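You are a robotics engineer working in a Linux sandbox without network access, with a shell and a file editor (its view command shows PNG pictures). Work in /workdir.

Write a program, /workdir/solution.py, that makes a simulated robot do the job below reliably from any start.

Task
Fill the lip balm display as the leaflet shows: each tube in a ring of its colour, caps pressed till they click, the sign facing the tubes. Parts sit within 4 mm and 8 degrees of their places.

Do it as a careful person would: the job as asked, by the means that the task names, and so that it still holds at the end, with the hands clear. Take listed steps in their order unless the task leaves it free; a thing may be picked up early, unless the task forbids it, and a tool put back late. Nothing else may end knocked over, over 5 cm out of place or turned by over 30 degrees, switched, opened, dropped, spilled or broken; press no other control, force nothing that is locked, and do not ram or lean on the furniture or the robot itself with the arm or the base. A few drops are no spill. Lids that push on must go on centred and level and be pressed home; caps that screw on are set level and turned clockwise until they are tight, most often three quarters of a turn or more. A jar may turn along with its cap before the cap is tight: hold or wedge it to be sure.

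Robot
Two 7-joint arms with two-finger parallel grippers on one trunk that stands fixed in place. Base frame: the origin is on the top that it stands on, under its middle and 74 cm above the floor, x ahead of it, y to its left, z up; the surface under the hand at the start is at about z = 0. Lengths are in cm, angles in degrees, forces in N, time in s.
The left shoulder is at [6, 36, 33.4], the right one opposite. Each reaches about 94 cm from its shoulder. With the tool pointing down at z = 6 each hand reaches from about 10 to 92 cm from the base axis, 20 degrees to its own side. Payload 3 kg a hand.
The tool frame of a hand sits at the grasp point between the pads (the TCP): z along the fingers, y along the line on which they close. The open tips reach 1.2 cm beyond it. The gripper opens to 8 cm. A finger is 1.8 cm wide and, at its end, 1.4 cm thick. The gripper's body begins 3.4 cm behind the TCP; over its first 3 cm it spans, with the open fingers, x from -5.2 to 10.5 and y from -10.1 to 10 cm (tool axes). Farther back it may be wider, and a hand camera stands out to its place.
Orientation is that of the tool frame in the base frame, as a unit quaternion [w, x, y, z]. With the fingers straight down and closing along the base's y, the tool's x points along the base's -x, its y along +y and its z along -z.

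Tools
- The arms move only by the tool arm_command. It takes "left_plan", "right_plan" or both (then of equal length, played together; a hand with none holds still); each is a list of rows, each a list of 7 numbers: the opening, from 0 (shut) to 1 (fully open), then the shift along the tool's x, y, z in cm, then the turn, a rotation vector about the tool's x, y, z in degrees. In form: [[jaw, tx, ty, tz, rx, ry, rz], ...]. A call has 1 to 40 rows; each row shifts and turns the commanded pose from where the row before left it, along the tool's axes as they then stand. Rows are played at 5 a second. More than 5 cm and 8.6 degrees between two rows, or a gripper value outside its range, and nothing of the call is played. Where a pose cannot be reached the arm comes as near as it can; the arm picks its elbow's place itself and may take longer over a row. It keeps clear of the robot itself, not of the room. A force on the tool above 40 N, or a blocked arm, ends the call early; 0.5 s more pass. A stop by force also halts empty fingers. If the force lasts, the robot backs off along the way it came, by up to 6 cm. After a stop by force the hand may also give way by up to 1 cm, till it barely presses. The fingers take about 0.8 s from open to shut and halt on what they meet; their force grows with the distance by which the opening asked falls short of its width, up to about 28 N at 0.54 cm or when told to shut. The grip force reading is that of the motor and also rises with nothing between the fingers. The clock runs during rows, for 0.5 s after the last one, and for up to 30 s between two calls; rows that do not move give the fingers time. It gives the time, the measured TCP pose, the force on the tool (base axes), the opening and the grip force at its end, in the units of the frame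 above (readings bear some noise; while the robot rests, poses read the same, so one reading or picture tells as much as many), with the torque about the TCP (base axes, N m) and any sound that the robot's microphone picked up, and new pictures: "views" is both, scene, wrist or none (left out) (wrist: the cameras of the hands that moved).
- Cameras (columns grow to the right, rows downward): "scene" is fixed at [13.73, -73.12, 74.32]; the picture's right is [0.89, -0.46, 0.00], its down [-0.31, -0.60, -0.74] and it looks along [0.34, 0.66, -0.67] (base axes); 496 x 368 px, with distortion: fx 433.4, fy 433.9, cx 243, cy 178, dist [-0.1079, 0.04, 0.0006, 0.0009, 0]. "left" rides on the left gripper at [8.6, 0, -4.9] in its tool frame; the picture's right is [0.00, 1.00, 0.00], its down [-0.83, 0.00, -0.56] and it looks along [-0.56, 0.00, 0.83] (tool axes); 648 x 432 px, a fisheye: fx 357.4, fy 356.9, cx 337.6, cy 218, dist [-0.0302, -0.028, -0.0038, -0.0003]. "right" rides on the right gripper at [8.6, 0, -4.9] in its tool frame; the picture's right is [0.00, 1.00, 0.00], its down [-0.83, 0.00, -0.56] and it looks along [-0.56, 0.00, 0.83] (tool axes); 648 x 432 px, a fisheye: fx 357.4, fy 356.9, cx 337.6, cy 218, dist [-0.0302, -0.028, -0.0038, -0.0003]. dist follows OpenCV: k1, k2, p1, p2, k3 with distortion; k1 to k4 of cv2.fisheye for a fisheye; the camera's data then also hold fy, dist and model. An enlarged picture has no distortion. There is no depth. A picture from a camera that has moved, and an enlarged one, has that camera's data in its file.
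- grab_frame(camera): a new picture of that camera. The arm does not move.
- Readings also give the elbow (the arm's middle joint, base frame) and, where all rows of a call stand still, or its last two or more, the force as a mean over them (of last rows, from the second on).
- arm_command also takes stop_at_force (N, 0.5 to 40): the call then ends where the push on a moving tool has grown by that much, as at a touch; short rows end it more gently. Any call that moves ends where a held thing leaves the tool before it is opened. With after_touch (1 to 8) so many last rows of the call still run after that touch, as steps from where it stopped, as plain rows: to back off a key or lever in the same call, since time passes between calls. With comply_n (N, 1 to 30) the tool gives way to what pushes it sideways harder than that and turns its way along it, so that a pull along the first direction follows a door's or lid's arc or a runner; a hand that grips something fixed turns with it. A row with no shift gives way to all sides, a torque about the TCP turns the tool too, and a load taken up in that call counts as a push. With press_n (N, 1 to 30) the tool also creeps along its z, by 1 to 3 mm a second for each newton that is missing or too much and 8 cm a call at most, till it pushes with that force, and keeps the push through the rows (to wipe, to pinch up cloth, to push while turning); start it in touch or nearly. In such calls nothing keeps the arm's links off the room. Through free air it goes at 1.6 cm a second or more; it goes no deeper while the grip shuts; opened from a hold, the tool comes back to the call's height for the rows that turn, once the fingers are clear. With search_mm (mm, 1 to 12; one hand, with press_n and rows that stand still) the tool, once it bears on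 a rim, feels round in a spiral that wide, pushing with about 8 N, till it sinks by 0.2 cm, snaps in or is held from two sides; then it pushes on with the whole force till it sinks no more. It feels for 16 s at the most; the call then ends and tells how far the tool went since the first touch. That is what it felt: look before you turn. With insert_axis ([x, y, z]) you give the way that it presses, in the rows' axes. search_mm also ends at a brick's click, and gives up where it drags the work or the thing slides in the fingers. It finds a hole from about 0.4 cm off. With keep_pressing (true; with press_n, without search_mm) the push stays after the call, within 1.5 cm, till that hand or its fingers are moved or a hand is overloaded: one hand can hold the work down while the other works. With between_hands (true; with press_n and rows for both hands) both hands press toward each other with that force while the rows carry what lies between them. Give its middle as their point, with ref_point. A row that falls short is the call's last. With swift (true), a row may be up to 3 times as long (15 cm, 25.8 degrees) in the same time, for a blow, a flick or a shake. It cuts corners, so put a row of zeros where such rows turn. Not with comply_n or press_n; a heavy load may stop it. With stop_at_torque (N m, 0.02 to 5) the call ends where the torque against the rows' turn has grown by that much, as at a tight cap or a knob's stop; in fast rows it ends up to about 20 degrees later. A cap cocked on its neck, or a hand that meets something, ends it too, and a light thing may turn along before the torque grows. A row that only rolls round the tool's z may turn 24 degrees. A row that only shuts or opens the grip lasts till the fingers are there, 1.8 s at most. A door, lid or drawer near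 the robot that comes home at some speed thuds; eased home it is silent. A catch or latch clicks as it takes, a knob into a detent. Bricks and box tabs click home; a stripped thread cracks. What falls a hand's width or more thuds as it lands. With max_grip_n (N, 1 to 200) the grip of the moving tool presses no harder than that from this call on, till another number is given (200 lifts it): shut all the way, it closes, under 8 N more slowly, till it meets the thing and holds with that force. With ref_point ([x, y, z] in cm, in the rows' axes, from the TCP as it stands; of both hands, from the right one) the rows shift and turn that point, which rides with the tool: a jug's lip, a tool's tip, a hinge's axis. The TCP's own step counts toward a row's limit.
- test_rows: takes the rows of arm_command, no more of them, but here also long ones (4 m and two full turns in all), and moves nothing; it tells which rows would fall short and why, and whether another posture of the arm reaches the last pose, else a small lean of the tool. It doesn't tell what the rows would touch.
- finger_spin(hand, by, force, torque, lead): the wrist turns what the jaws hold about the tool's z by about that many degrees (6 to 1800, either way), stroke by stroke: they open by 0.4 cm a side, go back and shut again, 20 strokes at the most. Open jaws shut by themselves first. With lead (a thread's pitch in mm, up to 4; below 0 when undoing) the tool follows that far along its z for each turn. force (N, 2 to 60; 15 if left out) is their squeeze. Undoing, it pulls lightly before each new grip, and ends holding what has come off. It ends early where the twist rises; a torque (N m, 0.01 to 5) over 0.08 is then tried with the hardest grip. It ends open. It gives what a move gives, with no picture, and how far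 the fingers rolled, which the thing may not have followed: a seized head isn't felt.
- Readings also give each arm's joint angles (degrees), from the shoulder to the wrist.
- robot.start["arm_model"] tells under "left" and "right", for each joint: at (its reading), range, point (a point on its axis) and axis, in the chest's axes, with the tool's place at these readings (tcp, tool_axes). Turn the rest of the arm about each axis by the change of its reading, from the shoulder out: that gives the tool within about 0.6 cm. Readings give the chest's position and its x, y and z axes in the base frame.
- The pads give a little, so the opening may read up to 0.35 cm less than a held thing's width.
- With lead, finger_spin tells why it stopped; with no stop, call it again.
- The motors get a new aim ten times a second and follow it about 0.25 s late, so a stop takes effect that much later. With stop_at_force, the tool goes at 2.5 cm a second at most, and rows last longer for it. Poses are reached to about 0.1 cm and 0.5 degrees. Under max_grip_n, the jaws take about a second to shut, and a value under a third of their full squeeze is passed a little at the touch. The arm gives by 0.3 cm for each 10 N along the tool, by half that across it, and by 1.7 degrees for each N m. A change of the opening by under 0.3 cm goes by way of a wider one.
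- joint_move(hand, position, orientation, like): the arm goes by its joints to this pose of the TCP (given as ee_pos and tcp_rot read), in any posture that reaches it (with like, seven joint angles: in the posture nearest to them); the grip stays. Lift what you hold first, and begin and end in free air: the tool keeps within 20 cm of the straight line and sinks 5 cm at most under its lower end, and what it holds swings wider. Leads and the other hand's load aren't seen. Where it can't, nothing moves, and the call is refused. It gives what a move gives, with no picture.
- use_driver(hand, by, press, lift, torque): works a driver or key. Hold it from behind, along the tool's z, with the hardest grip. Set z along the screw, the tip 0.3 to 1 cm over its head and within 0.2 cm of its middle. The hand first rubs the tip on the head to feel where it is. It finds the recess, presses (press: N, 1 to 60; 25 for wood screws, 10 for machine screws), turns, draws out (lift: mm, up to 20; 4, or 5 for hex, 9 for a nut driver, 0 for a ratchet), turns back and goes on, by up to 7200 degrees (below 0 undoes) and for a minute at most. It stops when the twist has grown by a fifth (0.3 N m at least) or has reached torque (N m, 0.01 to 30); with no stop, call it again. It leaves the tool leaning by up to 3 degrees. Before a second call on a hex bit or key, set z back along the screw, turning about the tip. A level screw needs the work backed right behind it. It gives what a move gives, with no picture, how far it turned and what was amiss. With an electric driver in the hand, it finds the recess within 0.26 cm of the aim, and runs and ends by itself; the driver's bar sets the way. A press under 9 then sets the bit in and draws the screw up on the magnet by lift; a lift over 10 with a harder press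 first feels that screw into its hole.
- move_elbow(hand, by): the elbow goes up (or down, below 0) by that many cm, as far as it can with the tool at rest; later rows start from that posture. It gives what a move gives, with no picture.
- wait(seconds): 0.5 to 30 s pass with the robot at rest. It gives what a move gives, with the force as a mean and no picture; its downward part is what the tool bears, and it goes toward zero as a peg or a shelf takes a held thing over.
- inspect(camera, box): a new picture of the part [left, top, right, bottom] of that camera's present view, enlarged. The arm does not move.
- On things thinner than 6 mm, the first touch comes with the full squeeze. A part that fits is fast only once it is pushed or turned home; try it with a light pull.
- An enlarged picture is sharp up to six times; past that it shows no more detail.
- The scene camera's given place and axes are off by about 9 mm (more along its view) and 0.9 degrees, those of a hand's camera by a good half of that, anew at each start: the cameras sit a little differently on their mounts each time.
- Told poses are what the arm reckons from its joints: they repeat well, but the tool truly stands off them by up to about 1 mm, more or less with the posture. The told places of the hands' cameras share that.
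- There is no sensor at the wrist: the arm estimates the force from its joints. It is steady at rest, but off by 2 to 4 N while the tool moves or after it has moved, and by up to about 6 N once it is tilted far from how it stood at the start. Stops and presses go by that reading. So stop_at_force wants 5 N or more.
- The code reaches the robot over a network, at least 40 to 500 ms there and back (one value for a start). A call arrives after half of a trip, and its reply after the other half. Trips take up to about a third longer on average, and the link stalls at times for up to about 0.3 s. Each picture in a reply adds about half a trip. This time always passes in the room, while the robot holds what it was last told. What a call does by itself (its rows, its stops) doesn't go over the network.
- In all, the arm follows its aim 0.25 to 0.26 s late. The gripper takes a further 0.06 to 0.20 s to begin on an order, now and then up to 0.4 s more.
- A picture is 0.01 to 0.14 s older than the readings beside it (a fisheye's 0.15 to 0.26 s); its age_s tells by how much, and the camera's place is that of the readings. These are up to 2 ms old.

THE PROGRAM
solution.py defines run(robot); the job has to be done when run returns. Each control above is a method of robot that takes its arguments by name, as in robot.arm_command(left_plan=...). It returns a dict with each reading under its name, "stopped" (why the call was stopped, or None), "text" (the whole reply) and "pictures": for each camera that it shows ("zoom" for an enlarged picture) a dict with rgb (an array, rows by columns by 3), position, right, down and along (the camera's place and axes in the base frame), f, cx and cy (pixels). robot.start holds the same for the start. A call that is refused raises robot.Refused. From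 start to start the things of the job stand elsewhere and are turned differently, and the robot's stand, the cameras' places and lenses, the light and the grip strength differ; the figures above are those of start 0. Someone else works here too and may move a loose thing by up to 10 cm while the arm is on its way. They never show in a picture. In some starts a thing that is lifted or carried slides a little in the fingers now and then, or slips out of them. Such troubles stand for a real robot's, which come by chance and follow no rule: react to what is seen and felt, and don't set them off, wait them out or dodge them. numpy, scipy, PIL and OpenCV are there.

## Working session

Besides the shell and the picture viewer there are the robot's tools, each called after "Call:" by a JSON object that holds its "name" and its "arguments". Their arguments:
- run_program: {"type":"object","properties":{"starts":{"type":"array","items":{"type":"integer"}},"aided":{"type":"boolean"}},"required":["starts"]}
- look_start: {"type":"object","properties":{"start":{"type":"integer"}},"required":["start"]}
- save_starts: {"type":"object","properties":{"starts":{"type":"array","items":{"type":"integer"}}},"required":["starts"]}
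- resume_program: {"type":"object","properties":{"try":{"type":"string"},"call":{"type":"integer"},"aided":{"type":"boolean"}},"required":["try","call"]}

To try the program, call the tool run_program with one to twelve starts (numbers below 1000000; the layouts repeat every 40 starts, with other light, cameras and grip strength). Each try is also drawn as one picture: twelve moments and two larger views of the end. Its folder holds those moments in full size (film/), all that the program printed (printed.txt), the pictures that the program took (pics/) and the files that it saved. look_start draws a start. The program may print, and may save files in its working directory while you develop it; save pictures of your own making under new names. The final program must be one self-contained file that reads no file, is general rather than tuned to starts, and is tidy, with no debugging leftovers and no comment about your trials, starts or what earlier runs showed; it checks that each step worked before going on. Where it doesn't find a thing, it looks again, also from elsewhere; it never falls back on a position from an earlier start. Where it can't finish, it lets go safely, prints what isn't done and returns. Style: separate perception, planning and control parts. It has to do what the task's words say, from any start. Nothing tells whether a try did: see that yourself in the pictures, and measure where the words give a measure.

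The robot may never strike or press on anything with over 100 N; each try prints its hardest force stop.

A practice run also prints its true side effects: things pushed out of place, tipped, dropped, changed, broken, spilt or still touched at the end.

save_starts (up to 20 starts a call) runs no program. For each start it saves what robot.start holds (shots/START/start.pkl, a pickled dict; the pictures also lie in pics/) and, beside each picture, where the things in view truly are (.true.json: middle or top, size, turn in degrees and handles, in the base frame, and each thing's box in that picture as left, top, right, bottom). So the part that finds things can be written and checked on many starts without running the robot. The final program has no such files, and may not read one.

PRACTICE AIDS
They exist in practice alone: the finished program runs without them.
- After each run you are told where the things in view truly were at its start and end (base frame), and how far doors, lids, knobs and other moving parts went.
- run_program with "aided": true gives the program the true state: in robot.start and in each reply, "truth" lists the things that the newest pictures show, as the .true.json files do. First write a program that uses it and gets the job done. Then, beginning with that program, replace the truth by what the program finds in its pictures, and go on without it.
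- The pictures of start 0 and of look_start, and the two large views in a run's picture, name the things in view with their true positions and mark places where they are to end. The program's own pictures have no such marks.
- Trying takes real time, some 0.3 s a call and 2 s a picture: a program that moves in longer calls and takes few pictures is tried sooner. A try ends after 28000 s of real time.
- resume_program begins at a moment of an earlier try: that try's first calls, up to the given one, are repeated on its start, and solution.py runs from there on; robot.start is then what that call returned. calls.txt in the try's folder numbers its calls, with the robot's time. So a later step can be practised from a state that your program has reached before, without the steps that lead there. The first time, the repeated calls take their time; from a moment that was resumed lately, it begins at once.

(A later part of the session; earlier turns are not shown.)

View /workdir/dev/v.png

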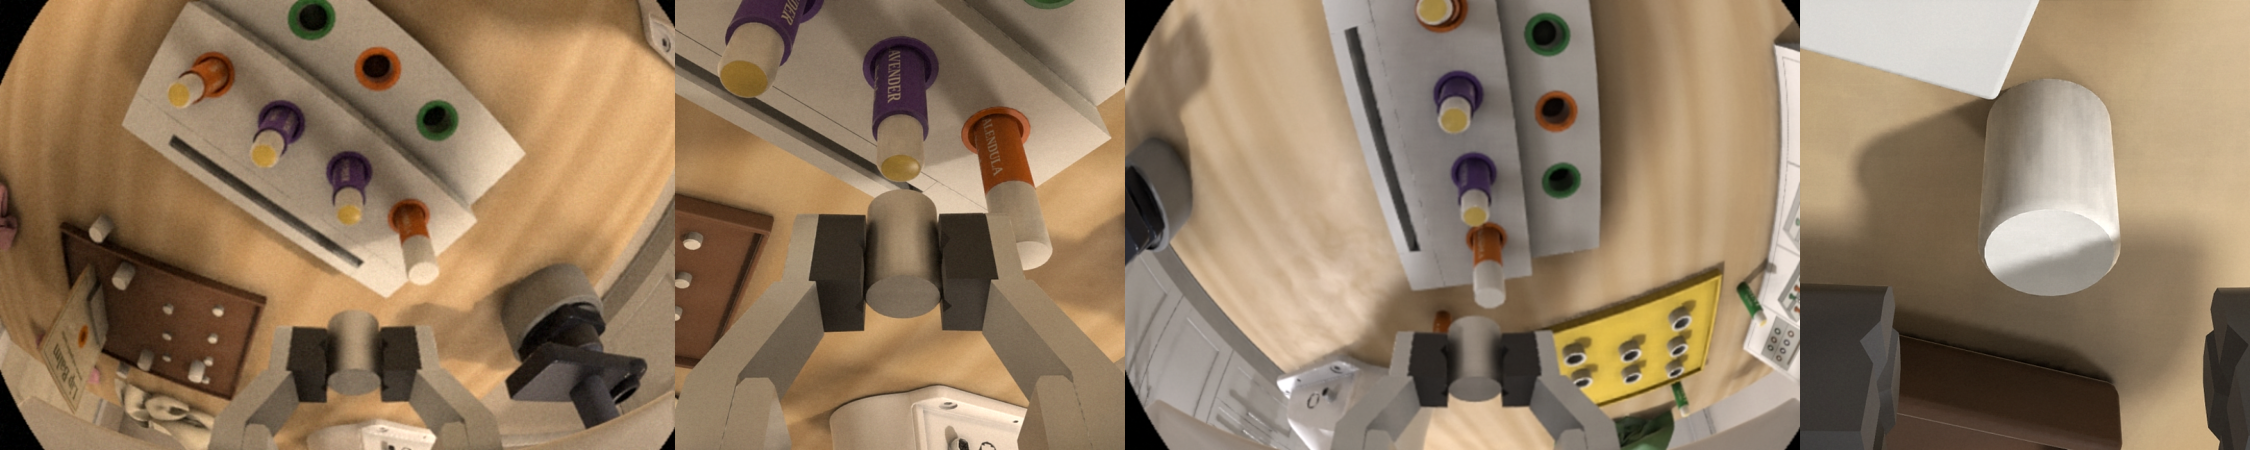

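```bash
cd /workdir/dev; ls -la . src; wc -l src/*; cat src/0_head.py src/1_geometry.py
```

```text
.:
total 9600
drwxr-xr-x 3 agent agent    4096 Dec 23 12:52 .
drwxr-xr-x 7 agent agent    4096 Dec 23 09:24 ..
-rw-r--r-- 1 agent agent    1086 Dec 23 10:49 a.txt
-rw-r--r-- 1 agent agent     802 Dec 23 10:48 b.txt
-rw-r--r-- 1 agent agent    2173 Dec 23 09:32 ba.py
-rw-r--r-- 1 agent agent    2137 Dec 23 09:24 base.py
-rw-r--r-- 1 agent agent     340 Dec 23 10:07 build.py
-rw-r--r-- 1 agent agent     416 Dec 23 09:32 cal_c.npy
-rw-r--r-- 1 agent agent     416 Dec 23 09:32 cal_cz.npy
-rw-r--r-- 1 agent agent    1992 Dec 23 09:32 cam.py
-rw-r--r-- 1 agent agent    1330 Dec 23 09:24 e1.py
-rw-r--r-- 1 agent agent    1055 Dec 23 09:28 e2.py
-rw-r--r-- 1 agent agent    2468 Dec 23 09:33 e3.py
-rw-r--r-- 1 agent agent     639 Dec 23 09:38 e4.py
-rw-r--r-- 1 agent agent    1334 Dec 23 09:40 e5.py
-rw-r--r-- 1 agent agent    1218 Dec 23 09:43 e6.py
-rw-r--r-- 1 agent agent     473 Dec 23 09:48 e7.py
-rw-r--r-- 1 agent agent     366 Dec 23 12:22 ed.py
-rw-r--r-- 1 agent agent  249785 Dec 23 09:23 lay0.png
-rw-r--r-- 1 agent agent  251893 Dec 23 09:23 lay1.png
-rw-r--r-- 1 agent agent 2565686 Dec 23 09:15 m0.png
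-rw-r--r-- 1 agent agent 2609670 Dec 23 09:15 m1.png
-rw-r--r-- 1 agent agent    1488 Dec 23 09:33 meas.py
-rw-r--r-- 1 agent agent    1424 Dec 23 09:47 meas2.py
-rw-r--r-- 1 agent agent   32396 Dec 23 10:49 plan0.pkl
-rw-r--r-- 1 agent agent   31346 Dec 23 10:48 plan20.pkl
-rw-r--r-- 1 agent agent    6300 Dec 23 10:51 plan9.pkl
-rw-r--r-- 1 agent agent    2184 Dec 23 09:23 plot.py
-rw-r--r-- 1 agent agent    4419 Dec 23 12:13 rec.py
-rw-r--r-- 1 agent agent    1900 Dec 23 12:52 rp.py
-rw-r--r-- 1 agent agent     462 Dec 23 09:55 sheet.py
-rw-r--r-- 1 agent agent   89659 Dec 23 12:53 sol.py
drwxr-xr-x 2 agent agent    4096 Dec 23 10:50 src
-rw-r--r-- 1 agent agent     844 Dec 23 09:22 stat.py
-rw-r--r-- 1 agent agent     661 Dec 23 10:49 t.py
-rw-r--r-- 1 agent agent     679 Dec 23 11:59 t1.py
-rw-r--r-- 1 agent agent    1300 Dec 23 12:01 t2.py
-rw-r--r-- 1 agent agent    1097 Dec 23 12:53 t3.py
-rw-r--r-- 1 agent agent    1813 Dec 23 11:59 tcal.py
-rw-r--r-- 1 agent agent    1036 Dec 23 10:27 tdiag.py
-rw-r--r-- 1 agent agent    2876 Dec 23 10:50 tplan.py
-rw-r--r-- 1 agent agent     263 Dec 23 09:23 truth.py
-rw-r--r-- 1 agent agent    2533 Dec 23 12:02 tsurvey.py
-rw-r--r-- 1 agent agent 1435814 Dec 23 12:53 v.png
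-rw-r--r-- 1 agent agent 2388936 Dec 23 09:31 v2.png
-rw-r--r-- 1 agent agent     286 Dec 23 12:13 x1.py

src:
total 108
drwxr-xr-x 2 agent agent  4096 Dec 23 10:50 .
drwxr-xr-x 3 agent agent  4096 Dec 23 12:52 ..
-rw-r--r-- 1 agent agent   628 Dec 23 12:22 0_head.py
-rw-r--r-- 1 agent agent 11771 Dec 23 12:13 1_geometry.py
-rw-r--r-- 1 agent agent 29638 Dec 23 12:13 2_perception.py
-rw-r--r-- 1 agent agent 25958 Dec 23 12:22 3_planning.py
-rw-r--r-- 1 agent agent 21664 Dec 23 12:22 4_control.py
   16 src/0_head.py
  355 src/1_geometry.py
  586 src/2_perception.py
  508 src/3_planning.py
  501 src/4_control.py
 1966 total
"""Fill the lip balm display: back row, its caps, front row, its caps, sign.

The file has four parts: geometry (shapes and the things of the job),
perception (what the hand cameras show), planning (where a hand can go) and
control (moving, gripping, fitting, and the order of the job).
Lengths are in cm, angles in degrees, forces in N, all in the base frame.
"""
from contextlib import suppress
from dataclasses import dataclass, field, replace
from functools import cached_property, lru_cache
from itertools import product

import cv2
import numpy as np
from scipy import ndimage
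from scipy.spatial.transform import Rotation


# =============================================================================
# Geometry
# =============================================================================

HANDS = ("left", "right")
UP = np.array([0.0, 0.0, 1.0])
FINGERS_DOWN = np.diag([-1.0, 1.0, -1.0])
PAD_MIDDLE = 0.3

LENGTH = {"tube": 6.0, "cap": 2.1}
RADIUS = {"tube": 0.8, "cap": 0.83}
BODY_LENGTH, NECK_RADIUS, BALM_RADIUS = 4.6, 0.64, 0.515
CAPPED_LENGTH = 6.75

BLOCK_HALF_LENGTH, BLOCK_HALF_WIDTH, BLOCK_STEP = 10.5, 6.8, -1.6
BACK_HEIGHT, FRONT_HEIGHT = 4.6, 2.8
RINGS = np.array([(u, 1.0, BACK_HEIGHT) for u in (-6.9, -2.3, 2.3, 6.9)]
                 + [(u, -4.2, FRONT_HEIGHT) for u in (-4.6, 0.0, 4.6)])
ROWS = (range(0, 4), range(4, 7))
RING_RADIUS, HOLE_DEPTH = 1.275, 1.6
SLOT = np.array([0.0, 5.6, BACK_HEIGHT])

SIGN_HALF = np.array([6.9, 0.2, 6.0])
FLOWER_HEIGHT, FLOWER_RADIUS = -1.1, 1.3
ENTRY = {"tube": HOLE_DEPTH, "cap": LENGTH["tube"] + LENGTH["cap"] - CAPPED_LENGTH, "sign": HOLE_DEPTH}
TRAY_FLOOR, TRAY_RIM = 0.5, 1.1
LEAFLET_LEAN, LEAFLET_LENGTH = 26.8, 30.0
FAR_LIMIT = 69.0


def norms(vectors):
    return np.sqrt(np.einsum("...i,...i", vectors, vectors))


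def unit(vectors):
    return vectors / (norms(vectors)[..., None] + 1e-12)


def wrap(angle, middle=0.0):
    return (angle - middle + 180.0) % 360.0 - 180.0 + middle


def ramp(value, low, high):
    return np.clip((value - low) / (high - low), 0.0, 1.0)


def turned(vector):
    return Rotation.from_rotvec(vector, degrees=True).as_matrix()


def about_y(angle):
    c, s = np.cos(np.radians(angle)), np.sin(np.radians(angle))
    return np.array([[c, 0.0, s], [0.0, 1.0, 0.0], [-s, 0.0, c]])


def about_z(angle):
    c, s = np.cos(np.radians(angle)), np.sin(np.radians(angle))
    return np.array([[c, -s, 0.0], [s, c, 0.0], [0.0, 0.0, 1.0]])


def direction(azimuth, tilt=90.0):
    """Unit vector that leans from the vertical by tilt toward azimuth."""
    a, t = np.broadcast_arrays(np.radians(azimuth), np.radians(tilt))
    return np.stack([np.sin(t) * np.cos(a), np.sin(t) * np.sin(a), np.cos(t)], -1)


def heading(v):
    return float(np.degrees(np.arctan2(v[1], v[0])))


def angle_between(a, b):
    return float(np.degrees(np.arccos(np.clip(unit(a) @ unit(b), -1.0, 1.0))))


def lattice(*axes):
    return np.stack(np.meshgrid(*axes, indexing="ij"), -1).reshape(-1, len(axes))


def spread(low, high, step):
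    return np.linspace(low, high, int(np.ceil((high - low) / step - 1e-9)) + 1)


@dataclass(frozen=True, eq=False)
class Pose:
    """Tool pose that closes level. Pitch lifts the camera's side of the hand."""
    at: np.ndarray
    yaw: float
    pitch: float = 0.0

    @cached_property
    def axes(self):
        return about_z(self.yaw) @ about_y(self.pitch) @ FINGERS_DOWN

    def shifted(self, by):
        return Pose(self.at + by, self.yaw, self.pitch)

    def at_height(self, z):
        return self.shifted((z - self.at[2]) * UP)


@dataclass(eq=False)
class Box:
    centre: np.ndarray
    axes: np.ndarray
    half: np.ndarray

    @property
    def span(self):
        return float(np.linalg.norm(self.half))

    def distance(self, points):
        q = np.abs((points - self.centre) @ self.axes) - self.half
        deepest = np.maximum(np.maximum(q[..., 0], q[..., 1]), q[..., 2])
        return norms(np.maximum(q, 0.0)) + np.minimum(deepest, 0.0)

    def skin(self, step):
        grid = lattice(*(spread(-h, h, step) for h in self.half))
        outer = (np.abs(grid) > np.asarray(self.half) - 1e-6).any(1)
        return self.centre + grid[outer] @ self.axes.T


@dataclass(eq=False)
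class Rod:
    centre: np.ndarray
    axis: np.ndarray
    radius: float
    half: float

    @property
    def span(self):
        return float(np.hypot(self.radius, self.half))

    def distance(self, points):
        offset = points - self.centre
        along = offset @ self.axis
        radial = np.sqrt(np.maximum(norms(offset) ** 2 - along ** 2, 0.0)) - self.radius
        axial = np.abs(along) - self.half
        return (np.hypot(np.maximum(radial, 0.0), np.maximum(axial, 0.0))
                + np.minimum(np.maximum(radial, axial), 0.0))

    def skin(self, step):
        across = np.linalg.svd(self.axis[None])[2][1:]
        count = max(12, int(6.3 * self.radius / step))
        rim = direction(np.arange(count) * 360.0 / count)[:, :2] @ across * self.radius
        along = spread(-self.half, self.half, step)[:, None, None] * self.axis
        return (self.centre + rim + along).reshape(-1, 3)


@dataclass(eq=False)
class Part:
    """A tube or a cap; its axis runs toward the balm or the closed end."""
    kind: str
    colour: str
    centre: np.ndarray
    axis: np.ndarray
    score: float = 0.0

    @property
    def shape(self):
        return Rod(self.centre, self.axis, RADIUS[self.kind], LENGTH[self.kind] / 2)

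    @property
    def foot(self):
        return self.centre - self.axis * LENGTH[self.kind] / 2

    @property
    def top(self):
        return self.centre + self.axis * LENGTH[self.kind] / 2

    @property
    def upright(self):
        return self.axis[2] > 0.98

    @property
    def name(self):
        return f"{self.colour} {self.kind}"

    def moved(self, axes, shift):
        return replace(self, centre=axes @ self.centre + shift, axis=axes @ self.axis)


@dataclass(eq=False)
class Sign:
    """The sign's axes: x along its width, y out of its back, z toward its top."""
    centre: np.ndarray
    axes: np.ndarray
    kind = name = "sign"

    @property
    def shape(self):
        return Box(self.centre, self.axes, SIGN_HALF)

    @property
    def axis(self):
        return self.axes[:, 2]

    @property
    def foot(self):
        return self.centre - self.axis * SIGN_HALF[2]

    @property
    def yaw(self):
        return heading(self.axes[:, 0])

    def holder(self):
        return Box(self.foot + 1.0 * UP, about_z(self.yaw), np.array([4.1, 0.85, 1.55]))

    def moved(self, axes, shift):
        return Sign(axes @ self.centre + shift, axes @ self.axes)


@dataclass(eq=False)
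class Block:
    """The display's axes: x along its rows, y toward its slot."""
    origin: np.ndarray
    yaw: float

    def place(self, local):
        return self.origin + np.asarray(local) @ about_z(self.yaw).T

    def shapes(self):
        tiers = ((BLOCK_STEP, BLOCK_HALF_WIDTH, BACK_HEIGHT),
                 (-BLOCK_HALF_WIDTH, BLOCK_STEP, FRONT_HEIGHT))
        return [Box(self.place([0.0, (near + far) / 2, top / 2]), about_z(self.yaw),
                    np.array([BLOCK_HALF_LENGTH, (far - near) / 2, top / 2]))
                for near, far, top in tiers]

    def seat(self, ring, kind, colour):
        """The tube, or its cap, as it sits in a ring when the job is done."""
        height = LENGTH["tube"] / 2 if kind == "tube" else CAPPED_LENGTH - LENGTH["cap"] / 2
        return Part(kind, colour, self.place(RINGS[ring]) + (height - HOLE_DEPTH) * UP, UP)

    def sign_seat(self):
        return Sign(self.place(SLOT) + (SIGN_HALF[2] - HOLE_DEPTH) * UP, about_z(self.yaw))


def finger_shapes(at, axes, gap):
    """Rough boxes round both fingers, for telling what they hide."""
    boxes = (((0.0, 0.7, 0.3), (0.9, 0.7, 0.9)), ((0.0, 1.35, -2.0), (1.1, 1.35, 1.4)))
    return [Box(at + axes @ [x, side * (gap / 2 + y), z], axes, np.array(half))
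            for side in (-1, 1) for (x, y, z), half in boxes]


def beyond_work():
    """The space behind the work area, where a wall may stand."""
    return Box(np.array([FAR_LIMIT + 50.0, 0.0, 0.0]), np.eye(3), np.array([50.0, 500.0, 500.0]))


class Grid:
    """A raster over the work area."""
    STEP = 0.25
    LOW, HIGH = np.array([8.0, -64.0]), np.array([68.0, 64.0])
    SHAPE = tuple(((HIGH - LOW) / STEP).astype(int) + 1)

    @classmethod
    def point(cls, cell):
        return cls.LOW + np.asarray(cell) * cls.STEP

    @classmethod
    def cell(cls, points):
        index = np.rint((points[..., :2] - cls.LOW) / cls.STEP).astype(int)
        return tuple(np.moveaxis(np.clip(index, 0, np.array(cls.SHAPE) - 1), -1, 0))

    @classmethod
    def plane(cls, z):
        xy = cls.point(np.moveaxis(np.indices(cls.SHAPE), 0, -1))
        return np.dstack([xy, np.full(cls.SHAPE, z)])

    @classmethod
    def disc(cls, radius):
        reach = int(radius / cls.STEP)
        return (np.hypot(*np.mgrid[-reach:reach + 1, -reach:reach + 1]) * cls.STEP
                <= radius).astype(np.uint8)


class Clutter:
    """Low things that are no part of the job, as footprints at a few heights."""
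    LEVELS = (0.9, 1.7, 2.6, 3.6, 4.6)
    centre, span = np.zeros(3), np.inf

    def __init__(self, footprints):
        self.gaps = [(ndimage.distance_transform_edt(~taken) - 0.5) * Grid.STEP if taken.any()
                     else np.full(Grid.SHAPE, 99.0) for taken in footprints]

    def distance(self, points):
        cell = Grid.cell(points)
        return np.min([np.hypot(np.maximum(gap[cell], 0.0), np.maximum(points[..., 2] - z, 0.0))
                       for z, gap in zip(self.LEVELS, self.gaps)], axis=0)


@dataclass
class Scene:
    """What is known of the table."""
    robot: list
    block: Block = None
    colours: list = None
    tubes: set = field(default_factory=set)
    caps: set = field(default_factory=set)
    loose: list = field(default_factory=list)
    sign: Sign = None
    holder: Box = None
    leaflet: Box = None
    trays: list = field(default_factory=list)
    clutter: Clutter = None

    def floor(self, points):
        height = np.zeros(np.shape(points)[:-1])
        for tray in self.trays:
            inside = np.abs((points - tray.centre) @ tray.axes)[..., :2] < tray.half[:2]
            height[inside.all(-1)] = TRAY_FLOOR
        return height

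    def likeliest(self, parts):
        """Of parts that may be there, as many as the job still needs and those beyond doubt."""
        needed = ["white"] * (len(RINGS) - len(self.caps))
        needed += [colour for ring, colour in enumerate(self.colours) if ring not in self.tubes]
        kept = []
        for part in sorted(parts, key=lambda part: -part.score - 0.15 * part.upright):
            if part.score > 0.5 or part.colour in needed and part.score > (0.25 if part.upright else 0.35):
                kept.append(part)
                if part.colour in needed:
                    needed.remove(part.colour)
        return kept

    def rims(self):
        rims = []
        for tray, k, side in product(self.trays, (0, 1), (-1, 1)):
            half = np.array([*tray.half[:2], TRAY_RIM / 2])
            half[k] = 0.25
            centre = tray.centre + side * (tray.half[k] - 0.25) * tray.axes[:, k]
            rims.append(Box(np.array([*centre[:2], TRAY_RIM / 2]), tray.axes, half))
        return rims

    def fitted(self, but=None):
        shapes = []
        for ring in self.tubes - {but}:
            foot = self.block.seat(ring, "tube", "").foot
            stack = (((CAPPED_LENGTH, RADIUS["cap"]),) if ring in self.caps
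                     else ((BODY_LENGTH, RADIUS["tube"]), (LENGTH["tube"], NECK_RADIUS)))
            shapes += [Rod(foot + top / 2 * UP, UP, radius, top / 2) for top, radius in stack]
        return shapes

    def large(self, but=None):
        sign = self.sign.shape if self.sign and self.sign is not but else None
        block = self.block.shapes() if self.block else []
        return self.robot + block + [s for s in (sign, self.holder, self.leaflet) if s]

    def solids(self, but=None, ring=None):
        return (self.large(but) + self.fitted(ring) + self.rims()
                + [part.shape for part in self.loose if part is not but])

    def obstacles(self, but=None, ring=None):
        return self.solids(but, ring) + [beyond_work()] + ([self.clutter] if self.clutter else [])
```

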